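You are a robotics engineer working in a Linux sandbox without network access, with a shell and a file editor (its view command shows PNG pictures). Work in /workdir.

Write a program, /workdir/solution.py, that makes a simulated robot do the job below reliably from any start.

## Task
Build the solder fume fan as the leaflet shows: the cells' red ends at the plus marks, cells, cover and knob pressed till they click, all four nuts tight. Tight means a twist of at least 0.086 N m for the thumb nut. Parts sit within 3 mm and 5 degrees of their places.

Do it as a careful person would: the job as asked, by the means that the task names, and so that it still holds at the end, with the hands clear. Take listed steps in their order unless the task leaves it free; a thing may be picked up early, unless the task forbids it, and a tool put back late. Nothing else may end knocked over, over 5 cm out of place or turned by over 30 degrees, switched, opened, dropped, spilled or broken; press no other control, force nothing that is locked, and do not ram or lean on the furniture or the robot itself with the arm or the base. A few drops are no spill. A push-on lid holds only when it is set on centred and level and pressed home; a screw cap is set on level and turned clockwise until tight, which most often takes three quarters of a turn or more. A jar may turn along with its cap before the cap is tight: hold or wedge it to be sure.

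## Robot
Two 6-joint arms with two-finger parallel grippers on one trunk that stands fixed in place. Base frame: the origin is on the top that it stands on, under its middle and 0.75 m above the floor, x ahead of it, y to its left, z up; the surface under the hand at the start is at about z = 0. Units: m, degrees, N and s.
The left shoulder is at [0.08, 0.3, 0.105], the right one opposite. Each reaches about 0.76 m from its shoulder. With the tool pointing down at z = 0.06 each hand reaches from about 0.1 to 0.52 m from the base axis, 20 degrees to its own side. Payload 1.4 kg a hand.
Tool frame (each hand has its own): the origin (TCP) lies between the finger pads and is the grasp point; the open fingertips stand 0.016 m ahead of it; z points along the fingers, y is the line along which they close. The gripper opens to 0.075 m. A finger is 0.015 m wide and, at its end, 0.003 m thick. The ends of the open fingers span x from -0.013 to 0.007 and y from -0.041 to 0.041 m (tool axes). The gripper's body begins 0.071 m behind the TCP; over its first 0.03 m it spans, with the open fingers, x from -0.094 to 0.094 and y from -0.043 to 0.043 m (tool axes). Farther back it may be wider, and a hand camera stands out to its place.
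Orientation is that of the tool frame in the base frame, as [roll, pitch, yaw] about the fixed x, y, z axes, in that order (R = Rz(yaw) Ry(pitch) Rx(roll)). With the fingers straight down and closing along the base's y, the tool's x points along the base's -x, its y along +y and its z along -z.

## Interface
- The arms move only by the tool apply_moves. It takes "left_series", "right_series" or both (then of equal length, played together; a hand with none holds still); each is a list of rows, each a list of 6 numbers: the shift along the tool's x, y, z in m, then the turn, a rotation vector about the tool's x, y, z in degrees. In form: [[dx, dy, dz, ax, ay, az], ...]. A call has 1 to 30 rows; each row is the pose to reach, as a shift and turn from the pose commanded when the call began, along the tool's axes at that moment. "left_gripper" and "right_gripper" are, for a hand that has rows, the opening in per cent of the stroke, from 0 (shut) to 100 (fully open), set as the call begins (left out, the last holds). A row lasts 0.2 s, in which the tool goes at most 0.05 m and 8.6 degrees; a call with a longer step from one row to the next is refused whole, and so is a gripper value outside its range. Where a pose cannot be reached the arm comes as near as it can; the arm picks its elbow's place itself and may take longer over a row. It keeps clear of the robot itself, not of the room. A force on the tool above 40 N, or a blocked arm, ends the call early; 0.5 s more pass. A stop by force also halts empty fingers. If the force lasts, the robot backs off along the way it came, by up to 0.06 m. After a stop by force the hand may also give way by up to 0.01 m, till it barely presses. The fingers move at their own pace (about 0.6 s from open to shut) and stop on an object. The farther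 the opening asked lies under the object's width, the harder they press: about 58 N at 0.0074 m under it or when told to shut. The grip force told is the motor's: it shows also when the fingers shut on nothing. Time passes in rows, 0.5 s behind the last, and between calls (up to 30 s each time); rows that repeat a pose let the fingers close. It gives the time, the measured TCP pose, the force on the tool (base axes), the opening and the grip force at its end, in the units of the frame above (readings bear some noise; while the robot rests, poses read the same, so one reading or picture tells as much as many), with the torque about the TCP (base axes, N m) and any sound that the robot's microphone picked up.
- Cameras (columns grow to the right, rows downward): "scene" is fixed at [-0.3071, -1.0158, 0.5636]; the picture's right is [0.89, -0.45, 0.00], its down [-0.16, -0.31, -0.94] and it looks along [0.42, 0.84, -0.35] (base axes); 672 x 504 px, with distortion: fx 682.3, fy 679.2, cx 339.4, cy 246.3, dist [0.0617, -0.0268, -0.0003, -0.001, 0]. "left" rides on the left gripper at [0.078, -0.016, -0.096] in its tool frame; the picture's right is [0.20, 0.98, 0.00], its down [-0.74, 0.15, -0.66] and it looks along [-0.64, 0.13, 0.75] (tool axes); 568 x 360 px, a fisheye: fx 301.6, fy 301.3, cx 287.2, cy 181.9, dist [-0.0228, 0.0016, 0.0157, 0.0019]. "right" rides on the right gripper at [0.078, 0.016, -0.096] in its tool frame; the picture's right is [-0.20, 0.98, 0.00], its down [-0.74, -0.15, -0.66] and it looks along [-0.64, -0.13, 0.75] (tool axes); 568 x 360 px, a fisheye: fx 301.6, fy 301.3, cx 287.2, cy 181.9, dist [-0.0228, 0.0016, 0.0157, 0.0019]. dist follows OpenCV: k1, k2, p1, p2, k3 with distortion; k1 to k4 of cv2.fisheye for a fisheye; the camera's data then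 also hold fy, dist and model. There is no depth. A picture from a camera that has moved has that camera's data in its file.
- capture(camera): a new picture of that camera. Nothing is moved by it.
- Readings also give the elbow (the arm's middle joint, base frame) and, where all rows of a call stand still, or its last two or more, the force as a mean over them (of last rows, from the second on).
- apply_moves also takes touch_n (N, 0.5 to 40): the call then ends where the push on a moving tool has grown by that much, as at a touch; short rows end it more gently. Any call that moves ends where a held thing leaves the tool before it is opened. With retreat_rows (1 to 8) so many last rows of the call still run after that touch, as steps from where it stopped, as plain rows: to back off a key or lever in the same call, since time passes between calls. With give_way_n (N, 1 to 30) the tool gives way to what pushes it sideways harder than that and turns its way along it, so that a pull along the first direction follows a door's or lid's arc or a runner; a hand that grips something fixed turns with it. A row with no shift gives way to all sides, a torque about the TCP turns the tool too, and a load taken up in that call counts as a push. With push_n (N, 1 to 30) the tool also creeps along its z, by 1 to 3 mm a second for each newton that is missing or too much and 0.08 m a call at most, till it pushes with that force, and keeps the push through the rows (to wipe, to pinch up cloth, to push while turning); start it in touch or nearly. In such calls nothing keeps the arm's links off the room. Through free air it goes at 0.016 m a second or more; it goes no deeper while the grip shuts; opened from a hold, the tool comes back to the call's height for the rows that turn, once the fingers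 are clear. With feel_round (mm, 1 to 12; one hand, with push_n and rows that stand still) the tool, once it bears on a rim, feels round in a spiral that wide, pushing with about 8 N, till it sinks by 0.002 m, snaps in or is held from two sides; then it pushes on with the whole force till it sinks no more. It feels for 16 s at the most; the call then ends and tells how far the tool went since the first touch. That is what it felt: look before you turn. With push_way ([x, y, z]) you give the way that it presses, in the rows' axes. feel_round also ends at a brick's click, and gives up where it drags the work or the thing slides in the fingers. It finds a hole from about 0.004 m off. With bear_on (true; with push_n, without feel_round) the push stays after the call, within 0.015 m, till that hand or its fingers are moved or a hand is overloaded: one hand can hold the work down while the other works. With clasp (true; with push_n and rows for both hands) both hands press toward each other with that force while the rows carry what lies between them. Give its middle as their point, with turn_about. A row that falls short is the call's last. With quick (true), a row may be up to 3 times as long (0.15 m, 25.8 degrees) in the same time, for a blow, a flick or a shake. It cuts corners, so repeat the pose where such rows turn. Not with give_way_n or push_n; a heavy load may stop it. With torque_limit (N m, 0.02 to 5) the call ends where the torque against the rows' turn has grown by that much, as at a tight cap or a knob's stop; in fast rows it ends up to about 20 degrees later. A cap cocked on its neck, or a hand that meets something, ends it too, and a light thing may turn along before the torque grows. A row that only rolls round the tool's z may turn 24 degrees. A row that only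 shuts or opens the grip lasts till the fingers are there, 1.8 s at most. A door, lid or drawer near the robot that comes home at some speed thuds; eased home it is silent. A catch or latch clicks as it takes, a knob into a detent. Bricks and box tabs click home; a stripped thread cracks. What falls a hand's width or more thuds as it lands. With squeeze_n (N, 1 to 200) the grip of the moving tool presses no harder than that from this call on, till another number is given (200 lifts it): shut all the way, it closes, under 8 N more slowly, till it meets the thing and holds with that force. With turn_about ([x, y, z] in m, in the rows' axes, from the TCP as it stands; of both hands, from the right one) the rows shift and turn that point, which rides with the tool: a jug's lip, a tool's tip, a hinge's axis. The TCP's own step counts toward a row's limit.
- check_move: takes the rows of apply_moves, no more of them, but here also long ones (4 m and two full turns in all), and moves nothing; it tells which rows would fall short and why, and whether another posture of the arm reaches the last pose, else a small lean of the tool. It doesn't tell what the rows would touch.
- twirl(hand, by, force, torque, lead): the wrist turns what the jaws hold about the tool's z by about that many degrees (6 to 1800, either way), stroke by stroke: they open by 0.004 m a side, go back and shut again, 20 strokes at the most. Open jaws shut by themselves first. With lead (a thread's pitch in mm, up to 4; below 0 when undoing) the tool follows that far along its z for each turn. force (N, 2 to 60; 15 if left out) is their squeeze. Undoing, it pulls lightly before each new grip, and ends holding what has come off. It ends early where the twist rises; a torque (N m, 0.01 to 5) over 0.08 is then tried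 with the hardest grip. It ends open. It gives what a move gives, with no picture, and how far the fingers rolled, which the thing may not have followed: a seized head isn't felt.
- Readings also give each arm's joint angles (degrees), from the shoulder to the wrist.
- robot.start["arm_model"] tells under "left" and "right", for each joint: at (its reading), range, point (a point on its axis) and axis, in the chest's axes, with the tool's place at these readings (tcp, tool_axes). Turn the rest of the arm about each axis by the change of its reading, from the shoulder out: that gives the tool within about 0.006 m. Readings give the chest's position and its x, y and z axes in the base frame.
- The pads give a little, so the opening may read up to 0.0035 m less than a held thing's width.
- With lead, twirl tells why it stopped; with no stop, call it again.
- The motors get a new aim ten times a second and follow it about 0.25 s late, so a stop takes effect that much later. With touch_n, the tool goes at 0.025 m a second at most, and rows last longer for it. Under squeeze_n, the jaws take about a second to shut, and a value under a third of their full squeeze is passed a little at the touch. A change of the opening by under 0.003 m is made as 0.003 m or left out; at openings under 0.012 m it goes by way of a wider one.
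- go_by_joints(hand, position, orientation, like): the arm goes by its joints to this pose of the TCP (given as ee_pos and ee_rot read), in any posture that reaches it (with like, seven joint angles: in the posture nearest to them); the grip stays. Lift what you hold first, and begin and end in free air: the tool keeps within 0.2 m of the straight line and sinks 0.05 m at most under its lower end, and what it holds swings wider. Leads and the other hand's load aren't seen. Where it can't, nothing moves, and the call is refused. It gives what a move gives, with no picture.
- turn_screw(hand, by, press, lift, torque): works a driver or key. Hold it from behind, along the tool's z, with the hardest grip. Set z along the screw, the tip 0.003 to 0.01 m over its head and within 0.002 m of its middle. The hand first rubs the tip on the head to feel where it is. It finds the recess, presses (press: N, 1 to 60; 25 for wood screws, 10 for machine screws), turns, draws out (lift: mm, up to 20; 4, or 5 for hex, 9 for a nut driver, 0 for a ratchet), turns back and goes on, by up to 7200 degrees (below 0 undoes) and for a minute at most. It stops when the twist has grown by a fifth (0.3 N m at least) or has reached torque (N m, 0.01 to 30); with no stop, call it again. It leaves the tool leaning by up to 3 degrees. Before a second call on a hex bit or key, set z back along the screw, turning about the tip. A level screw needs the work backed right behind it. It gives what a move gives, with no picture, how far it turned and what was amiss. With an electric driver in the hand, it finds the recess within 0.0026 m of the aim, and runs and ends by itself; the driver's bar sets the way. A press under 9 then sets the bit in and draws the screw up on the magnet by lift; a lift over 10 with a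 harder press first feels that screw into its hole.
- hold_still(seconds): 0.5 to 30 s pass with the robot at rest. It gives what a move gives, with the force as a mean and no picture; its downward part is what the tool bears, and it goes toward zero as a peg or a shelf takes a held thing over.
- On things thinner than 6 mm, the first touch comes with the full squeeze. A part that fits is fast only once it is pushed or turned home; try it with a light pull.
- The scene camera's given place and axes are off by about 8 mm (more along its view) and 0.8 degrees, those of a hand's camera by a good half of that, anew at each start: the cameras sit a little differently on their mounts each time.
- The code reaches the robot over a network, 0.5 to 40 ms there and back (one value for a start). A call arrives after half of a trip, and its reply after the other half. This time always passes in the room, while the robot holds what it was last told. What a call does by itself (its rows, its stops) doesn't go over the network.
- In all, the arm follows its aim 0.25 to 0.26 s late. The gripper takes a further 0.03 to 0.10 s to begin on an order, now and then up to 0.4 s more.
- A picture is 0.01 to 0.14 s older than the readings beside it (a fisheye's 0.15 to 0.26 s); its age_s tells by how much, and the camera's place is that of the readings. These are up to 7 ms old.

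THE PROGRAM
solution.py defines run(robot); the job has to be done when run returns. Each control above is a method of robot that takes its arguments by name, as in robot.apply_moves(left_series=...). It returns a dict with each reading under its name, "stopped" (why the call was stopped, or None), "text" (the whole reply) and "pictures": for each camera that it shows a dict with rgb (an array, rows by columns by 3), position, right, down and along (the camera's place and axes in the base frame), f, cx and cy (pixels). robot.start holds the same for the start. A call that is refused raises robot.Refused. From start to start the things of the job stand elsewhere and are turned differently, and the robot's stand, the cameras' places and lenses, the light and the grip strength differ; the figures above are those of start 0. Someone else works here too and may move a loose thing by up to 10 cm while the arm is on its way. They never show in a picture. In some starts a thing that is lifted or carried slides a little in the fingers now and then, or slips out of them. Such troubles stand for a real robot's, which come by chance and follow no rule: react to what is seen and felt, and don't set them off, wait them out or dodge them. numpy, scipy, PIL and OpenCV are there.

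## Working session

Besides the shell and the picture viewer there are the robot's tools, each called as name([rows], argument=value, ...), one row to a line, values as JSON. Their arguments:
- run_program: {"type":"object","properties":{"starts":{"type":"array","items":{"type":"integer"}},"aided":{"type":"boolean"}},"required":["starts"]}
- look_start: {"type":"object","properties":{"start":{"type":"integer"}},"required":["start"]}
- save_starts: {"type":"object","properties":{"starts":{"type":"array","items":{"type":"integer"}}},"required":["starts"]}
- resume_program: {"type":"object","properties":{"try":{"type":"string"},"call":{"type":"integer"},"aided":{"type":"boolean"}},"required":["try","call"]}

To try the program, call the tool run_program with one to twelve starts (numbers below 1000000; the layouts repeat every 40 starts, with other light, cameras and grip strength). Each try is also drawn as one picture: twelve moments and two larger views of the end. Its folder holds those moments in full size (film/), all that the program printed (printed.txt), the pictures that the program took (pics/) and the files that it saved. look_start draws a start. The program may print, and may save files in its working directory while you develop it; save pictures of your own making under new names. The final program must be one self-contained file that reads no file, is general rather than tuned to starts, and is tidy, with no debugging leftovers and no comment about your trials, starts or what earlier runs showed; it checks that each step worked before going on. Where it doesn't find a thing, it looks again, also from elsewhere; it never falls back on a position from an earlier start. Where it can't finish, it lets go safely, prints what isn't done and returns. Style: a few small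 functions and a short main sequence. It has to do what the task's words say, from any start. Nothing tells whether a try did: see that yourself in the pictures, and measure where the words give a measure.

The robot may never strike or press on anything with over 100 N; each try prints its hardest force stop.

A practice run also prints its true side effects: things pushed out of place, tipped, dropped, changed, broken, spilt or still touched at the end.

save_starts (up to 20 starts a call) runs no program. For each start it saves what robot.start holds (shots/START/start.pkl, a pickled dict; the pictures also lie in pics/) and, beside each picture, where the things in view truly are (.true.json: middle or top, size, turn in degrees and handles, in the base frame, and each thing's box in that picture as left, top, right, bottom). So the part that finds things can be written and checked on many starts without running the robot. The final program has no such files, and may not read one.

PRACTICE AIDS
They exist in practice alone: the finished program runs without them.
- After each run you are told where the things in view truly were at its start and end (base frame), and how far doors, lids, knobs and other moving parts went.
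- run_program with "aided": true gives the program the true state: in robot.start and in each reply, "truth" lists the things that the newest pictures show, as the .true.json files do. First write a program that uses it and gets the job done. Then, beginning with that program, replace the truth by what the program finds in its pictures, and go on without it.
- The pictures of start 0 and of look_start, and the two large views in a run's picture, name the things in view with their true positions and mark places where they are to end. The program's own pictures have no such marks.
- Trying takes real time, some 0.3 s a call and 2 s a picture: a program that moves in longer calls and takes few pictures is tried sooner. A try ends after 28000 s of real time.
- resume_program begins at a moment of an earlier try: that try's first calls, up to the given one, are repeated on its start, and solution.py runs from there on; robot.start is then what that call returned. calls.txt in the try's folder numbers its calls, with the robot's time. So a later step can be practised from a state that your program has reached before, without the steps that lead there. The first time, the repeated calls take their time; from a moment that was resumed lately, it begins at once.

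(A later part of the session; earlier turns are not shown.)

View /workdir/tmp/a.png

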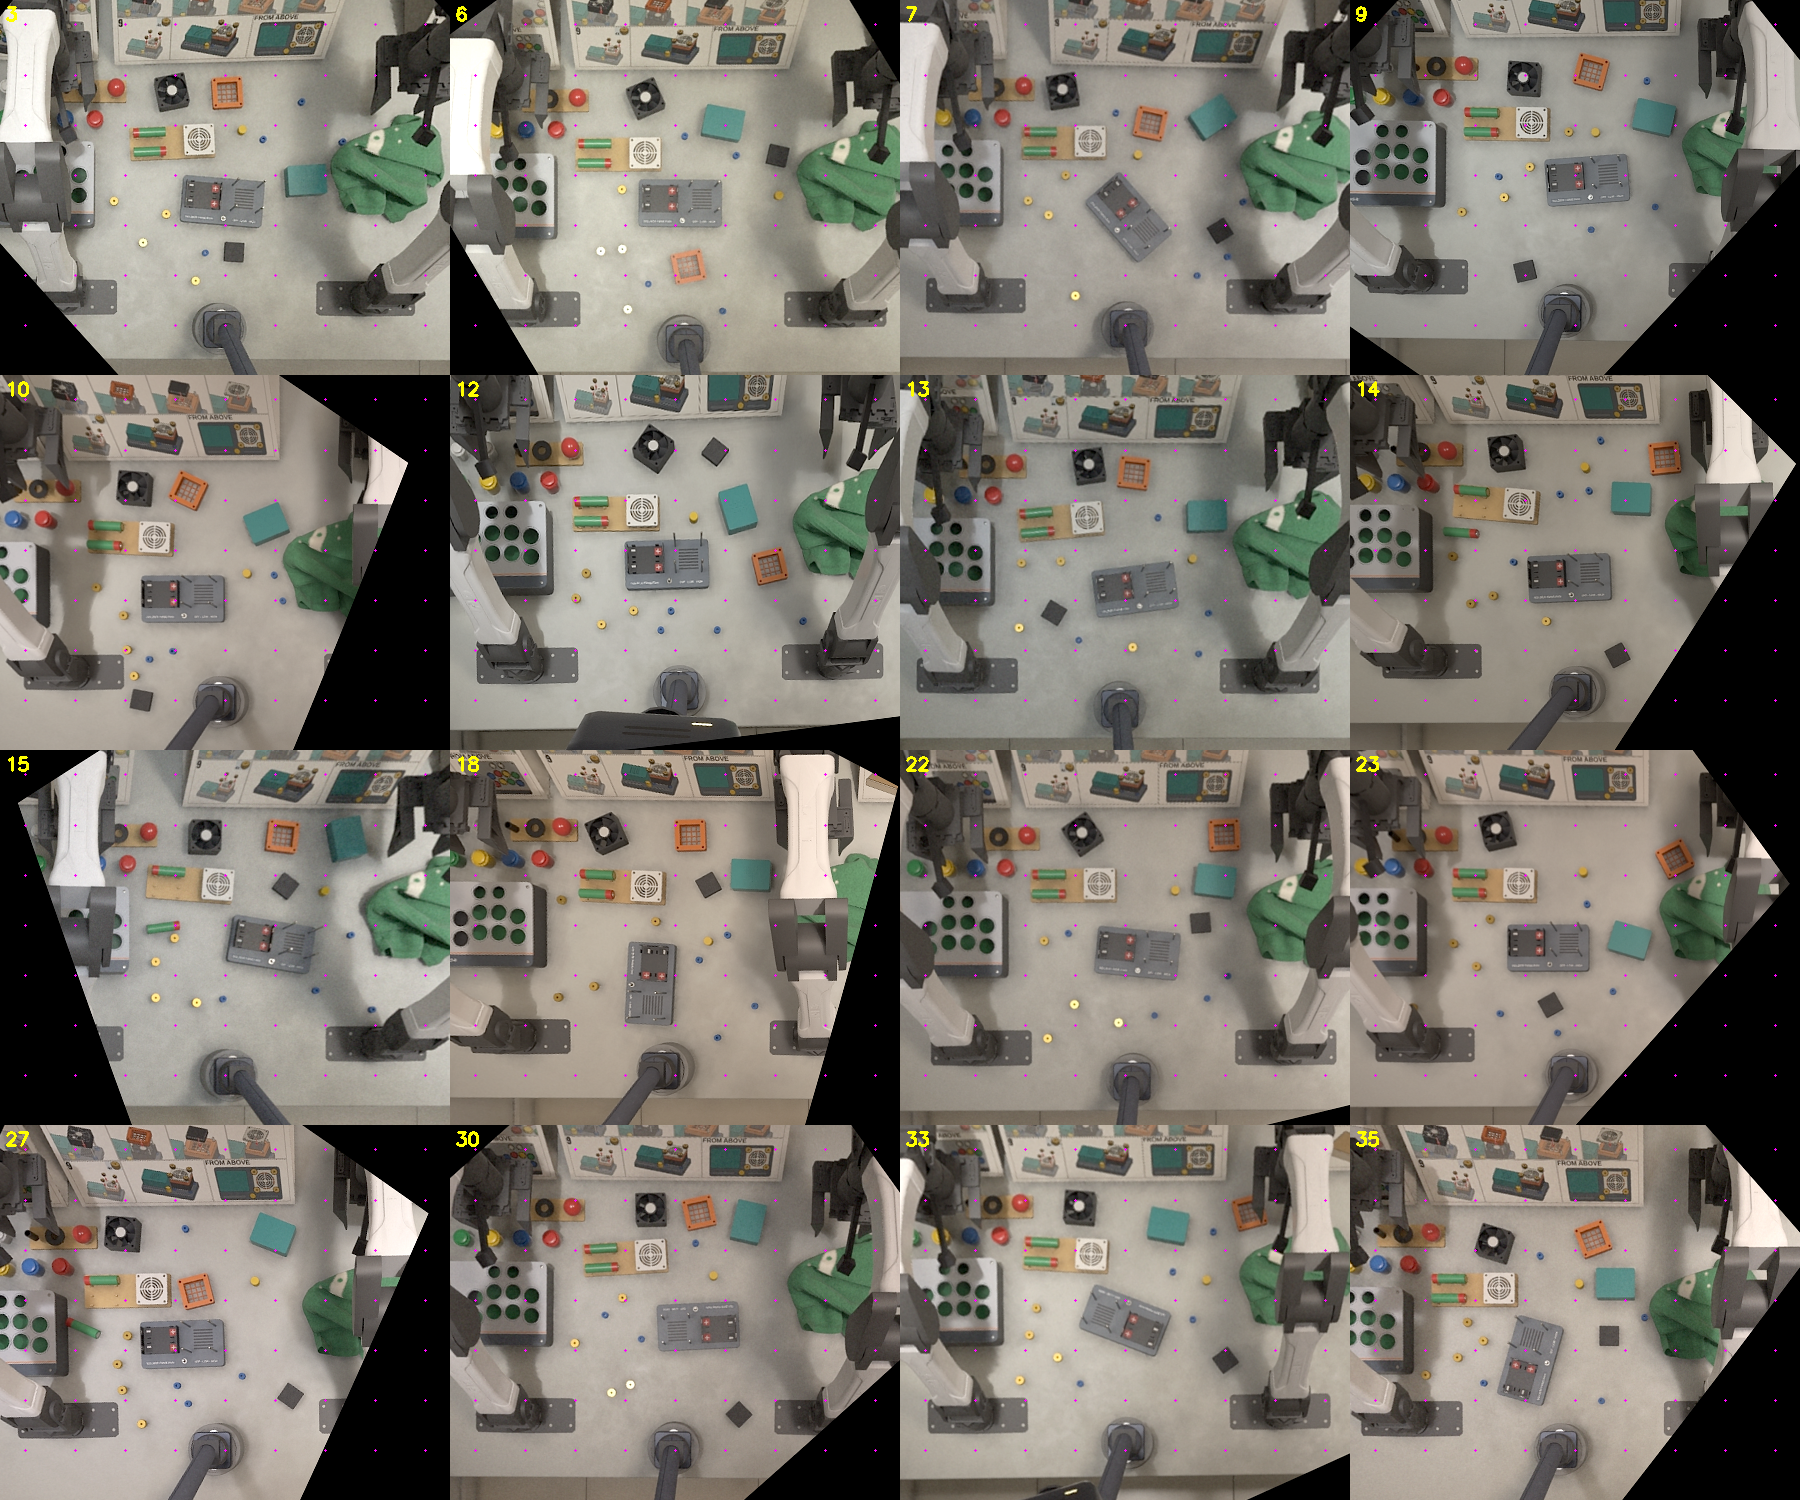

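```bash
mkdir -p /workdir/src; cd /workdir/src; cat > a_geom.py <<'E'
"""Builds the solder fume fan with two soft arms and their hand cameras.

The readings of the arms are degrees off, so each picture is matched with shape
models of the fingers and the parts. One Kalman filter keeps the errors of both
arms and the places of all parts, and every move is made in true coordinates.
Lengths are in metres and angles in degrees; the shape models are in millimetres.
"""
import itertools

import cv2
import numpy as np
from scipy.spatial import ConvexHull
from scipy.spatial.transform import Rotation

MM = 1e-3
UP = np.array([0.0, 0.0, 1.0])


class Setback(Exception):
    """A step did not work; it may be tried again."""


# ---------------------------------------------------------------- poses

def turn(axis, degrees):
    """Rotation about the x, y or z axis (0, 1, 2)."""
    c, s = np.cos(np.radians(degrees)), np.sin(np.radians(degrees))
    i, j = (axis + 1) % 3, (axis + 2) % 3
    R = np.eye(3)
    R[i, i], R[i, j], R[j, i], R[j, j] = c, -s, s, c
    return R


def pose(place=(0, 0, 0), R=np.eye(3)):
    T = np.eye(4)
    T[:3, :3], T[:3, 3] = R, place
    return T


def flat_pose(place, yaw=0.0):
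    return pose(place, turn(2, yaw))


def yaw_of(T):
    return np.degrees(np.arctan2(T[1, 0], T[0, 0]))


def tilt_of(T):
    return np.degrees(np.arccos(np.clip(T[2, 2], -1, 1)))


def inverse(T):
    return pose(-T[:3, 3] @ T[:3, :3], T[:3, :3].T)


def act(T, points):
    return points @ T[:3, :3].T + T[:3, 3]


def nudged(T, twist):
    """T shifted by twist[:3] and turned about its own origin by twist[3:] (radians)."""
    return pose(T[:3, 3] + twist[:3], cv2.Rodrigues(np.array(twist[3:], float))[0] @ T[:3, :3])


def twist_between(A, B):
    """The twist that nudges A to B."""
    return np.r_[B[:3, 3] - A[:3, 3], Rotation.from_matrix(B[:3, :3] @ A[:3, :3].T).as_rotvec()]


def raised(T, height):
    return pose(T[:3, 3] + height * UP, T[:3, :3])


def spread(*sigmas):
    """Variances of a twist from its deviations: three in mm, three in degrees."""
    return np.r_[np.array(sigmas[:3]) * MM, np.radians(sigmas[3:])] ** 2


def pointing_down(place, heading, lean=0.0):
    """Tool pose whose camera looks toward the heading; the fingers lean that way too."""
    return pose(place, turn(2, heading) @ turn(1, 180 - lean))


# ---------------------------------------------------------------- arm geometry
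# Both arms use the same six angles here: pan, shoulder, elbow, wrist, side tilt, roll.

LOWEST = np.array([-140, -88, 2, -88, -88, -118.0])
HIGHEST = np.array([140, 118, 175, 88, 88, 118.0])
UPPER_ARM, FOREARM, WRIST = 0.264, np.array([0.245, 0, 0.06]), 0.074
WRIST_TO_TCP = np.array([0.044, 0, 0.1663])
FLIP = np.diag([-1.0, 1.0, -1.0])


def arm_chain(q):
    """Places and axes of the joints, and the tool pose, from the top of the arm's pillar."""
    R = turn(2, q[0])
    places, axes = [np.zeros(3), R[:, 0] * 0.02], [UP, R[:, 1]]
    for angle, link in ((q[1], UPPER_ARM * UP), (q[2] - 90, FOREARM), (q[3] - 90, -WRIST * UP)):
        R = R @ turn(1, angle)
        places.append(places[-1] + R @ link)
        axes.append(R[:, 1])
    axes[-1] = R[:, 0]
    R = R @ turn(0, q[4]) @ turn(2, q[5]) @ FLIP
    return np.array(places + places[-1:]), np.array(axes + [-R[:, 2]]), pose(places[-1] + R @ WRIST_TO_TCP, R)


def arm_angles(T):
    """Joint angles for a tool pose, seen from the top of the pillar; nan if it is too far."""
    w = T[:3, 3] - T[:3, :3] @ WRIST_TO_TCP
    pan = np.degrees(np.arctan2(w[1], w[0]))
    M = turn(2, -pan) @ T[:3, :3]
    lean = np.arctan2(M[0, 2], -M[2, 2])
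    r, h = np.hypot(w[0], w[1]) - 0.02 - WRIST * np.sin(lean), w[2] + WRIST * np.cos(lean)
    a, b, d = UPPER_ARM, np.linalg.norm(FOREARM), np.hypot(r, h)
    if not abs(a - b) < d < a + b:
        return np.full(6, np.nan)
    shoulder = np.degrees(np.arctan2(r, h) - np.arccos((a * a + d * d - b * b) / (2 * a * d)))
    elbow = 180 + np.degrees(np.arctan2(FOREARM[2], FOREARM[0]) - np.arccos((a * a + b * b - d * d) / (2 * a * b)))
    M = turn(1, np.degrees(lean)) @ M
    side = np.degrees(np.arcsin(np.clip(M[1, 2], -1, 1)))
    return np.array([pan, shoulder, elbow, 180 - np.degrees(lean) - shoulder - elbow, side,
                     yaw_of(turn(0, -side) @ M @ FLIP)])


def joint_room(q):
    """Degrees left to the nearest joint stop."""
    return np.nan_to_num(np.minimum(q - LOWEST, HIGHEST - q).min(), nan=-99)


def gravity_torques(q):
    places, axes, tool = arm_chain(q)
    centres = np.r_[(places[1:4] + places[2:5]) / 2, [places[4], places[4] + 0.07 * tool[:3, 2]]]
    weights = 9.81 * np.array([1.2, 0.9, 0.45, 0.4, 0.7])
    levers = np.array([weights[j - 1:] @ (centres[j - 1:] - places[j]) for j in range(1, 5)])
    return levers[:, 0] * axes[1:5, 1] - levers[:, 1] * axes[1:5, 0]


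E
cat > b_shapes.py <<'E'
# ---------------------------------------------------------------- shapes

COLOURS = {  # relative to the table top
    'slab': (.45, .48, .55), 'black': (.16, .16, .16), 'hole': (.07, .07, .07), 'slot': (.28, .27, .26),
    'white': (1.2, 1.2, 1.2), 'steel': (.6, .59, .56), 'red': (.85, .17, .14), 'green': (.25, .65, .3),
    'teal': (.2, .58, .58), 'orange': (1.15, .45, .13), 'pocket': (.6, .23, .08), 'blue': (.15, .3, .65),
    'brass': (.65, .47, .13), 'yellow': (1.05, .78, .12), 'finger': (.2, .2, .2)}


class Solid:
    """A convex piece of a model: its planes, and sample points along its edges."""

    def __init__(self, corners, colour, sharp=True):
        corners = np.asarray(corners, float)
        hull = ConvexHull(corners)
        planes, face = np.unique(hull.equations.round(5) + 0.0, axis=0, return_inverse=True)
        self.colour, self.sharp = colour, sharp
        self.normals, self.offsets = planes[:, :3], -planes[:, 3] * MM
        self.centre = (corners.min(0) + corners.max(0)) / 2 * MM
        self.radius = np.linalg.norm(corners * MM - self.centre, axis=1).max()
        self.painted = np.ptp(corners, axis=0).min() < 0.5
        samples = []
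        for i, k in itertools.product(range(len(hull.simplices)), range(3)):
            f, g = face[i], face[hull.neighbors[i, k]]
            a, b = corners[np.delete(hull.simplices[i], k)] * MM
            length = np.linalg.norm(b - a)
            if f < g and length > 0.3 * MM:
                n = int(np.ceil(length / (3 * MM)))
                samples += [[*(a + (b - a) * (u + 0.5) / n), *((b - a) / n), f, g] for u in range(n)]
        samples = np.array(samples)
        self.points, self.steps, self.faces = samples[:, :3], samples[:, 3:6], samples[:, 6:].astype(int)
        self.crease = (self.normals[self.faces].prod(1).sum(1) < 0.55) & (not self.painted)

    def outline(self, eye):
        """Which samples lie on edges that show from there."""
        facing = (self.normals @ eye > self.offsets)[self.faces]
        return (facing[:, 0] != facing[:, 1]) | (facing.all(1) & self.crease)

    def hit(self, eye, rays):
        """Distance along each ray (inf for a miss) and the face that it meets."""
        slope = rays @ self.normals.T + 1e-12
        t = (self.offsets - self.normals @ eye) / slope
        entry = np.where(slope < 0, t, -1.0)
        near = entry.max(1)
        return np.where((near > 0) & (near <= np.where(slope > 0, t, 9).min(1)), near, np.inf), entry.argmax(1)

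    def distance(self, points):
        return (points @ self.normals.T - self.offsets).max(1)


def block(width, depth, low, high, colour, at=(0, 0), corner=0.0, sharp=True):
    arc = np.radians(np.arange(0, 91, 22.5))
    ring = [(at[0] + sx * (width / 2 - corner + corner * np.cos(a)), at[1] + sy * (depth / 2 - corner + corner * np.sin(a)))
            for sx in (-1, 1) for sy in (-1, 1) for a in arc]
    return Solid([(*p, z) for p in set(ring) for z in (low, high)], colour, sharp)


def lathe(profile, colour, at=(0, 0), lying=False, sharp=True):
    """A round piece from (diameter, height) pairs; a lying one has its axis along x."""
    n = 24 if profile[0][0] > 5 else 12
    angles = np.arange(n) * 2 * np.pi / n
    scale = 0.5 * (1 + 3.3 / n ** 2)
    corners = np.array([(at[0] + d * scale * np.cos(a), at[1] + d * scale * np.sin(a), z) for d, z in profile for a in angles])
    return Solid(corners[:, [2, 0, 1]] if lying else corners, colour, sharp)


def spot(diameter, height, colour, at=(0, 0)):
    return lathe([(diameter, height), (diameter, height + 0.02)], colour, at)


def patch(width, depth, height, colour, at=(0, 0), corner=0.0):
    return block(width, depth, height, height + 0.02, colour, at, corner)


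SLAB_TOP, FLOOR_TOP, ROD_TOP, SHAFT_TOP = 16.0, 18.0, 73.0, 27.6
STACK, HOLDER, SHAFT = np.array([42.0, 8.0]), np.array([-40.2, 8.0]), np.array([4.0, -34.0])
HOLES = np.array([(25, 25), (-25, 25), (-25, -25), (25, -25)], float)
BAYS = np.array([(0, 15.2), (0, -15.2)])


def base_solids():
    solids = [block(162, 92, 0, SLAB_TOP - 0.3, 'slab', corner=7),
              block(70.7, 53, SLAB_TOP, FLOOR_TOP, 'black', HOLDER, sharp=False),
              lathe([(9.6, SLAB_TOP), (9.6, 18)], 'steel', SHAFT, sharp=False),
              lathe([(5, 18), (5, SHAFT_TOP)], 'steel', SHAFT, sharp=False)]
    solids += [patch(37.8, 3, SLAB_TOP, 'slot', STACK + (0, 6 * k), 1.4) for k in range(-3, 4)]
    solids += [lathe([(3.6, SLAB_TOP), (3.6, ROD_TOP - 1.2), (2, ROD_TOP)], 'steel', STACK + h) for h in HOLES]
    solids += [block(1.2, 53, FLOOR_TOP, 31.4, 'black', HOLDER + (x, 0)) for x in (-34.6, 34.6)]
    for bay in HOLDER + BAYS:
        solids += [patch(13.2, 13.2, FLOOR_TOP + 0.05, 'red', bay + (24.1, 0)),
                   patch(8.2, 4, FLOOR_TOP + 0.05, 'white', bay + (-24, 3.2))]
        solids += [block(7, 1.2, FLOOR_TOP, 29, 'hole', bay + (x, y), sharp=False) for x in (-23, 23) for y in (-10, 10)]
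    return solids


def corner_holes(height):
    return [spot(4.2, height + 0.05, 'hole', h) for h in HOLES]


SOLIDS = {
    'base': base_solids(),
    'cell': [lathe([(18, -32.5), (18, 20.5)], 'green', lying=True), lathe([(18, 20.5), (18, 32.5)], 'red', lying=True)],
    'cover': [block(76, 58, 0, 24, 'teal', corner=3)],
    'knob': [lathe([(17, 0), (17, 15)], 'yellow')],
    'spacer': [lathe([(12.8, 0.4), (12.8, 8.6)], 'blue'), spot(4.2, 9, 'hole')],
    'fan': [block(60, 60, 0, 25, 'black', corner=3), spot(19.8, 25.05, 'white')] + corner_holes(25),
    'frame': [block(60, 60, 0, 12, 'orange', corner=3), patch(40.5, 40.5, 12.05, 'pocket')] + corner_holes(12),
    'filter': [block(39, 39, 0.4, 9, 'black', corner=1.5)],
    'guard': [block(60, 60, 0, 5, 'white', corner=3)] + corner_holes(5)
    + [spot(d, 5.05 + k * 0.03, ('slot', 'white')[k % 2]) for k, d in enumerate((42, 37.5, 32.5, 28, 23, 18.5, 13.5, 9))],
    'nut': [lathe([(16.9, 3.2), (16.9, 11.6)], 'brass'), lathe([(12.5, 0), (12.5, 3.2)], 'brass', sharp=False),
            spot(3.8, 12, 'hole')]}


E
cat > c_view.py <<'E'
# ---------------------------------------------------------------- pictures

CONTRAST = np.array([[.33, .34, .33], [1, -1, 0], [.5, .5, -1]])
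GAMMA = 1.6


class View:
    """A hand camera's picture, with the arm's readings at that moment."""

    def __init__(self, picture, arm, q, play, gap):
        self.arm, self.q, self.play, self.gap = arm, q, play, gap
        self.rgb = cv2.GaussianBlur(picture['rgb'].astype(np.float32), (0, 0), 0.5)
        self.focus = np.array([picture['f'], picture['fy']])
        self.middle = np.array([picture['cx'], picture['cy']])
        self.bend = np.r_[np.array(picture['dist'][:4], float)[::-1], 1]
        self.size = np.array(self.rgb.shape[1::-1])
        self.T = None

    def pixels(self, points):
        p = (points - self.T[:3, 3]) @ self.T[:3, :3]
        r = np.hypot(p[..., 0], p[..., 1]) + 1e-12
        angle = np.arctan2(r, p[..., 2])
        return p[..., :2] * (angle * np.polyval(self.bend, angle ** 2) / r)[..., None] * self.focus + self.middle

    def rays(self, pixels):
        m = (pixels - self.middle) / self.focus
        r = angle = np.hypot(m[..., 0], m[..., 1]) + 1e-12
        for _ in range(4):
            angle = r / np.polyval(self.bend, angle ** 2)
        return np.concatenate([m * (np.sin(angle) / r)[..., None], np.cos(angle)[..., None]], -1) @ self.T[:3, :3].T

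    def inside(self, pixels, border=5):
        return ((pixels > border) & (pixels < self.size - 1 - border)).all(-1)


def cast(pieces, eye, rays):
    """For each ray the distance to the nearest (solid, pose) piece, its number and its shading."""
    depth, which, shade = np.full(len(rays), np.inf), np.full(len(rays), -1), np.ones(len(rays))
    for k, (solid, T) in enumerate(pieces):
        to_centre = act(T, solid.centre) - eye
        far = np.linalg.norm(to_centre)
        near = np.flatnonzero(rays @ to_centre > (np.sqrt(far ** 2 - solid.radius ** 2) if far > solid.radius else -far))
        if len(near):
            t, face = solid.hit((eye - T[:3, 3]) @ T[:3, :3], rays[near] @ T[:3, :3])
            first = t < depth[near]
            near = near[first]
            depth[near], which[near] = t[first], k
            shade[near] = 0.55 + 0.45 * np.clip(solid.normals[face[first]] @ T[2, :3], 0, 1)
    return depth, which, shade


class Edges:
    """The edges of some pieces as they should show in a view, and where they are found."""

    def __init__(self, view, pieces, wanted):
        eye = view.T[:3, 3]
        rows = [np.zeros((0, 7))]
        for k in np.flatnonzero(wanted):
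            solid, T = pieces[k]
            shown = solid.outline((eye - T[:3, 3]) @ T[:3, :3])
            rows.append(np.c_[act(T, solid.points[shown]), solid.steps[shown] @ T[:3, :3].T, np.full(shown.sum(), k)])
        rows = np.concatenate(rows)
        rows = rows[view.inside(view.pixels(rows[:, :3]))]
        self.points, self.piece = rows[:, :3], rows[:, 6].astype(int)
        self.pixels = view.pixels(self.points)
        along = view.pixels(self.points + rows[:, 3:6]) - self.pixels
        length = np.linalg.norm(along, axis=1) + 1e-9
        self.share = np.minimum(length / 3, 1)
        self.normal = along[:, ::-1] * [-1, 1] / length[:, None]
        rays = np.concatenate([view.rays(self.pixels + side * self.normal) for side in (0, -1, 1)])
        depth, which, shade = (a.reshape(3, -1) for a in cast(pieces, eye, rays))
        colours = np.array([COLOURS[solid.colour] for solid, _ in pieces] + [(1, 1, 1)])[which] * shade[..., None]
        self.step = np.log(colours[2] / colours[1]) @ CONTRAST.T
        self.keep((depth[0] > np.linalg.norm(self.points - eye, axis=1) - 0.6 * MM)
                  & (np.linalg.norm(self.step, axis=1) > 0.2) & (self.share > 0.1))

    def keep(self, chosen):
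        for name, value in vars(self).items():
            setattr(self, name, value[chosen])

    def search(self, view, reach):
        """Looks up to reach pixels across each edge for the expected step in colour."""
        k = np.arange(-reach.max() - 2, reach.max() + 2.1, 0.5)
        grid = (self.pixels[:, None, None] + k[:, None, None] * self.normal[:, None, None]
                + np.array([-1.2, 0, 1.2])[:, None] * (self.normal[:, ::-1] * [1, -1])[:, None, None])
        grid = grid.astype(np.float32).reshape(len(grid), -1, 2)
        profile = cv2.remap(view.rgb, grid, None, cv2.INTER_LINEAR, borderMode=cv2.BORDER_REPLICATE)
        profile, k = profile.reshape(len(grid), -1, 3, 3).mean(2), k[2:-2]
        steps = np.log((profile[:, 4:] + 6) / (profile[:, :-4] + 6)) @ CONTRAST.T
        size = np.linalg.norm(self.step, axis=1, keepdims=True)
        score = (steps * (self.step / size)[:, None]).sum(2)
        off_colour = np.sqrt(np.maximum((steps ** 2).sum(2) - score ** 2, 0))
        score = np.minimum(score - 0.3 * off_colour, 0.6 * size + 0.2 * score)
        best = np.arange(len(grid)), (score * np.exp(-0.5 * (k / reach[:, None]) ** 2) * (abs(k) <= reach[:, None])).argmax(1)
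        slope = profile[:, 4:] ** GAMMA - profile[:, :-4] ** GAMMA
        slope = np.maximum((slope * slope[best][:, None]).sum(2), 0)
        slope = (slope / (slope[best][:, None] + 1e-9)) ** 2
        self.offset = k[best[1]]
        for _ in range(3):
            weight = slope * np.exp(-0.5 * ((k - self.offset[:, None]) / 1.2) ** 2) + 1e-9
            self.offset = (weight @ k) / weight.sum(1)
        self.strength = np.clip((score[best] - 0.05) / 0.15, 0, 1)

    def gradient(self, view):
        """Pixels that each edge moves along its normal, per metre along each axis."""
        return np.stack([((view.pixels(self.points + 1e-5 * e) - self.pixels) * self.normal).sum(1) for e in np.eye(3)], 1) / 1e-5


E
cd /workdir/dev; cat > load.py <<'E'
import glob,os,pickle,json,time,sys
os.environ.setdefault('OMP_NUM_THREADS','1');os.environ.setdefault('OPENBLAS_NUM_THREADS','1')
for _f in sorted(glob.glob('/workdir/src/*.py')): exec(compile(open(_f).read(),_f,'exec'))
np.set_printoptions(linewidth=200,suppress=True,precision=2)
def show(view,pix=(),good=None,sc=2,crop=None):
    im=(255*np.clip(view.rgb[:,:,::-1]/210.,0,1)**0.65).astype(np.uint8)
    im=cv2.resize(im,None,fx=sc,fy=sc,interpolation=cv2.INTER_CUBIC)
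    for i,uv in enumerate(pix):
        cv2.circle(im,tuple((((uv+.5)*sc-.5)*16).astype(int).tolist()),14,(0,255,0) if good is None or good[i] else (255,0,255),-1,cv2.LINE_AA,4)
    im=np.ascontiguousarray(im[::-1,::-1])
    if crop: im=im[int(crop[1]*sc):int(crop[3]*sc),int(crop[0]*sc):int(crop[2]*sc)]
    return im
def tile(ims,cols,name='/workdir/tmp/a.png'):
    ims=list(ims)
    H=max(i.shape[0] for i in ims);W=max(i.shape[1] for i in ims)
    ims=[np.pad(i,((0,H-i.shape[0]),(0,W-i.shape[1]),(0,0))) for i in ims]
    while len(ims)%cols: ims.append(ims[0]*0)
    cv2.imwrite(name,np.vstack([np.hstack(ims[i:i+cols]) for i in range(0,len(ims),cols)]))
E
cat > t.py <<'E'
from load import *
from scipy.optimize import least_squares
L=pickle.load(open('/workdir/runs/006_start12/log.pkl','rb'))
v=View(L[86]['pic'],None,None,0,.075)
M=pose([.0782,.0163,-.0957],Rotation.from_euler('xyz',[-41.04,0,101.7],degrees=True).as_matrix())
pairs={'A':((202.3,230.7),(366.7,203.5)),'B':((201.5,217.5),(358.3,187.5))}
for d in ((0,0,0),(-2.9,0,-1.2),(-2.9,1.5,-1.2),(-2.9,3,-1.2)):
    v.T=nudged(M,np.r_[np.array(d)*MM,0,0,0])
    def onp(uv,y):
        r=v.rays(np.array([567,359.])-uv); return (v.T[:3,3]+r*(y-v.T[1,3])/r[1])*1e3
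    print(d,[(k,onp(a,.0375),onp(b,-.0375)) for k,(a,b) in pairs.items()])
    print('   ',onp((172.3,27.5),.0375),onp((345.1,45.5),-.0375),onp((132.3,78.7),.0375),onp((429.5,48.3),-.0375))
E
python3 t.py
```

```text
(0, 0, 0) [('A', array([ 1.9 , 37.5 , 23.39]), array([ 10.69, -37.5 ,  10.83])), ('B', array([-5.76, 37.5 , 23.53]), array([  0.39, -37.5 ,  11.81]))]
    [-55.15  37.5  -52.05] [-38.17 -37.5  -41.63] [ 17.    37.5  -65.53] [ 16.82 -37.5  -66.9 ]
(-2.9, 0, -1.2) [('A', array([-1.  , 37.5 , 22.19]), array([  7.79, -37.5 ,   9.63])), ('B', array([-8.66, 37.5 , 22.33]), array([ -2.51, -37.5 ,  10.61]))]
    [-58.05  37.5  -53.25] [-41.07 -37.5  -42.83] [ 14.1   37.5  -66.73] [ 13.92 -37.5  -68.1 ]
(-2.9, 1.5, -1.2) [('A', array([ 4.4 , 37.5 , 13.77]), array([  5.91, -37.5 ,  12.61])), ('B', array([-2.72, 37.5 , 13.9 ]), array([ -4.68, -37.5 ,  13.61]))]
    [-48.61  37.5  -56.34] [-44.31 -37.5  -41.32] [ 18.43  37.5  -68.87] [ 12.21 -37.5  -67.3 ]
(-2.9, 3, -1.2) [('A', array([ 9.8 , 37.5 ,  5.34]), array([  4.02, -37.5 ,  15.58])), ('B', array([ 3.22, 37.5 ,  5.46]), array([ -6.85, -37.5 ,  16.61]))]
    [-39.18  37.5  -59.43] [-47.56 -37.5  -39.81] [ 22.76  37.5  -71.  ] [ 10.5 -37.5 -66.5]
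```

```bash
cd /workdir; ls; ls src dev runs tmp; wc -l src/*.py dev/*.py; cat src/a_geom.py
```

```text
dev
pics
runs
shots
solution.py
src
start0
tmp
dev:
__pycache__
arm0.py
ba.py
ba2.py
cam0.py
fit0.py
kin.py
load.py
mont.py
reg.py
t.py
zoom.py

runs:
002_start1
004_start4
005_start4
006_start12
006_start14
006_start3

src:
a_geom.py
b_shapes.py
c_view.py

tmp:
a.png
ba0.pkl
ba1.pkl
cams5.pkl
f1.py
f2.py
kin.py
m0.png
m1.png
m2.png
m3.png
mont.py
ov.py
t.py
tr.py
  137 src/a_geom.py
  114 src/b_shapes.py
  108 src/c_view.py
   28 dev/arm0.py
   58 dev/ba.py
   54 dev/ba2.py
   21 dev/cam0.py
  110 dev/fit0.py
   42 dev/kin.py
   18 dev/load.py
   12 dev/mont.py
   49 dev/reg.py
   12 dev/t.py
   17 dev/zoom.py
  780 total
"""Builds the solder fume fan with two soft arms and their hand cameras.

The readings of the arms are degrees off, so each picture is matched with shape
models of the fingers and the parts. One Kalman filter keeps the errors of both
arms and the places of all parts, and every move is made in true coordinates.
Lengths are in metres and angles in degrees; the shape models are in millimetres.
"""
import itertools

import cv2
import numpy as np
from scipy.spatial import ConvexHull
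from scipy.spatial.transform import Rotation

MM = 1e-3
UP = np.array([0.0, 0.0, 1.0])


class Setback(Exception):
    """A step did not work; it may be tried again."""


# ---------------------------------------------------------------- poses

def turn(axis, degrees):
    """Rotation about the x, y or z axis (0, 1, 2)."""
    c, s = np.cos(np.radians(degrees)), np.sin(np.radians(degrees))
    i, j = (axis + 1) % 3, (axis + 2) % 3
    R = np.eye(3)
    R[i, i], R[i, j], R[j, i], R[j, j] = c, -s, s, c
    return R


def pose(place=(0, 0, 0), R=np.eye(3)):
    T = np.eye(4)
    T[:3, :3], T[:3, 3] = R, place
    return T


def flat_pose(place, yaw=0.0):
    return pose(place, turn(2, yaw))


def yaw_of(T):
    return np.degrees(np.arctan2(T[1, 0], T[0, 0]))


def tilt_of(T):
    return np.degrees(np.arccos(np.clip(T[2, 2], -1, 1)))


def inverse(T):
    return pose(-T[:3, 3] @ T[:3, :3], T[:3, :3].T)


def act(T, points):
    return points @ T[:3, :3].T + T[:3, 3]


def nudged(T, twist):
    """T shifted by twist[:3] and turned about its own origin by twist[3:] (radians)."""
    return pose(T[:3, 3] + twist[:3], cv2.Rodrigues(np.array(twist[3:], float))[0] @ T[:3, :3])


def twist_between(A, B):
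    """The twist that nudges A to B."""
    return np.r_[B[:3, 3] - A[:3, 3], Rotation.from_matrix(B[:3, :3] @ A[:3, :3].T).as_rotvec()]


def raised(T, height):
    return pose(T[:3, 3] + height * UP, T[:3, :3])


def spread(*sigmas):
    """Variances of a twist from its deviations: three in mm, three in degrees."""
    return np.r_[np.array(sigmas[:3]) * MM, np.radians(sigmas[3:])] ** 2


def pointing_down(place, heading, lean=0.0):
    """Tool pose whose camera looks toward the heading; the fingers lean that way too."""
    return pose(place, turn(2, heading) @ turn(1, 180 - lean))


# ---------------------------------------------------------------- arm geometry
# Both arms use the same six angles here: pan, shoulder, elbow, wrist, side tilt, roll.

LOWEST = np.array([-140, -88, 2, -88, -88, -118.0])
HIGHEST = np.array([140, 118, 175, 88, 88, 118.0])
UPPER_ARM, FOREARM, WRIST = 0.264, np.array([0.245, 0, 0.06]), 0.074
WRIST_TO_TCP = np.array([0.044, 0, 0.1663])
FLIP = np.diag([-1.0, 1.0, -1.0])


def arm_chain(q):
    """Places and axes of the joints, and the tool pose, from the top of the arm's pillar."""
    R = turn(2, q[0])
    places, axes = [np.zeros(3), R[:, 0] * 0.02], [UP, R[:, 1]]
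    for angle, link in ((q[1], UPPER_ARM * UP), (q[2] - 90, FOREARM), (q[3] - 90, -WRIST * UP)):
        R = R @ turn(1, angle)
        places.append(places[-1] + R @ link)
        axes.append(R[:, 1])
    axes[-1] = R[:, 0]
    R = R @ turn(0, q[4]) @ turn(2, q[5]) @ FLIP
    return np.array(places + places[-1:]), np.array(axes + [-R[:, 2]]), pose(places[-1] + R @ WRIST_TO_TCP, R)


def arm_angles(T):
    """Joint angles for a tool pose, seen from the top of the pillar; nan if it is too far."""
    w = T[:3, 3] - T[:3, :3] @ WRIST_TO_TCP
    pan = np.degrees(np.arctan2(w[1], w[0]))
    M = turn(2, -pan) @ T[:3, :3]
    lean = np.arctan2(M[0, 2], -M[2, 2])
    r, h = np.hypot(w[0], w[1]) - 0.02 - WRIST * np.sin(lean), w[2] + WRIST * np.cos(lean)
    a, b, d = UPPER_ARM, np.linalg.norm(FOREARM), np.hypot(r, h)
    if not abs(a - b) < d < a + b:
        return np.full(6, np.nan)
    shoulder = np.degrees(np.arctan2(r, h) - np.arccos((a * a + d * d - b * b) / (2 * a * d)))
    elbow = 180 + np.degrees(np.arctan2(FOREARM[2], FOREARM[0]) - np.arccos((a * a + b * b - d * d) / (2 * a * b)))
    M = turn(1, np.degrees(lean)) @ M
    side = np.degrees(np.arcsin(np.clip(M[1, 2], -1, 1)))
    return np.array([pan, shoulder, elbow, 180 - np.degrees(lean) - shoulder - elbow, side,
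                     yaw_of(turn(0, -side) @ M @ FLIP)])


def joint_room(q):
    """Degrees left to the nearest joint stop."""
    return np.nan_to_num(np.minimum(q - LOWEST, HIGHEST - q).min(), nan=-99)


def gravity_torques(q):
    places, axes, tool = arm_chain(q)
    centres = np.r_[(places[1:4] + places[2:5]) / 2, [places[4], places[4] + 0.07 * tool[:3, 2]]]
    weights = 9.81 * np.array([1.2, 0.9, 0.45, 0.4, 0.7])
    levers = np.array([weights[j - 1:] @ (centres[j - 1:] - places[j]) for j in range(1, 5)])
    return levers[:, 0] * axes[1:5, 1] - levers[:, 1] * axes[1:5, 0]
```

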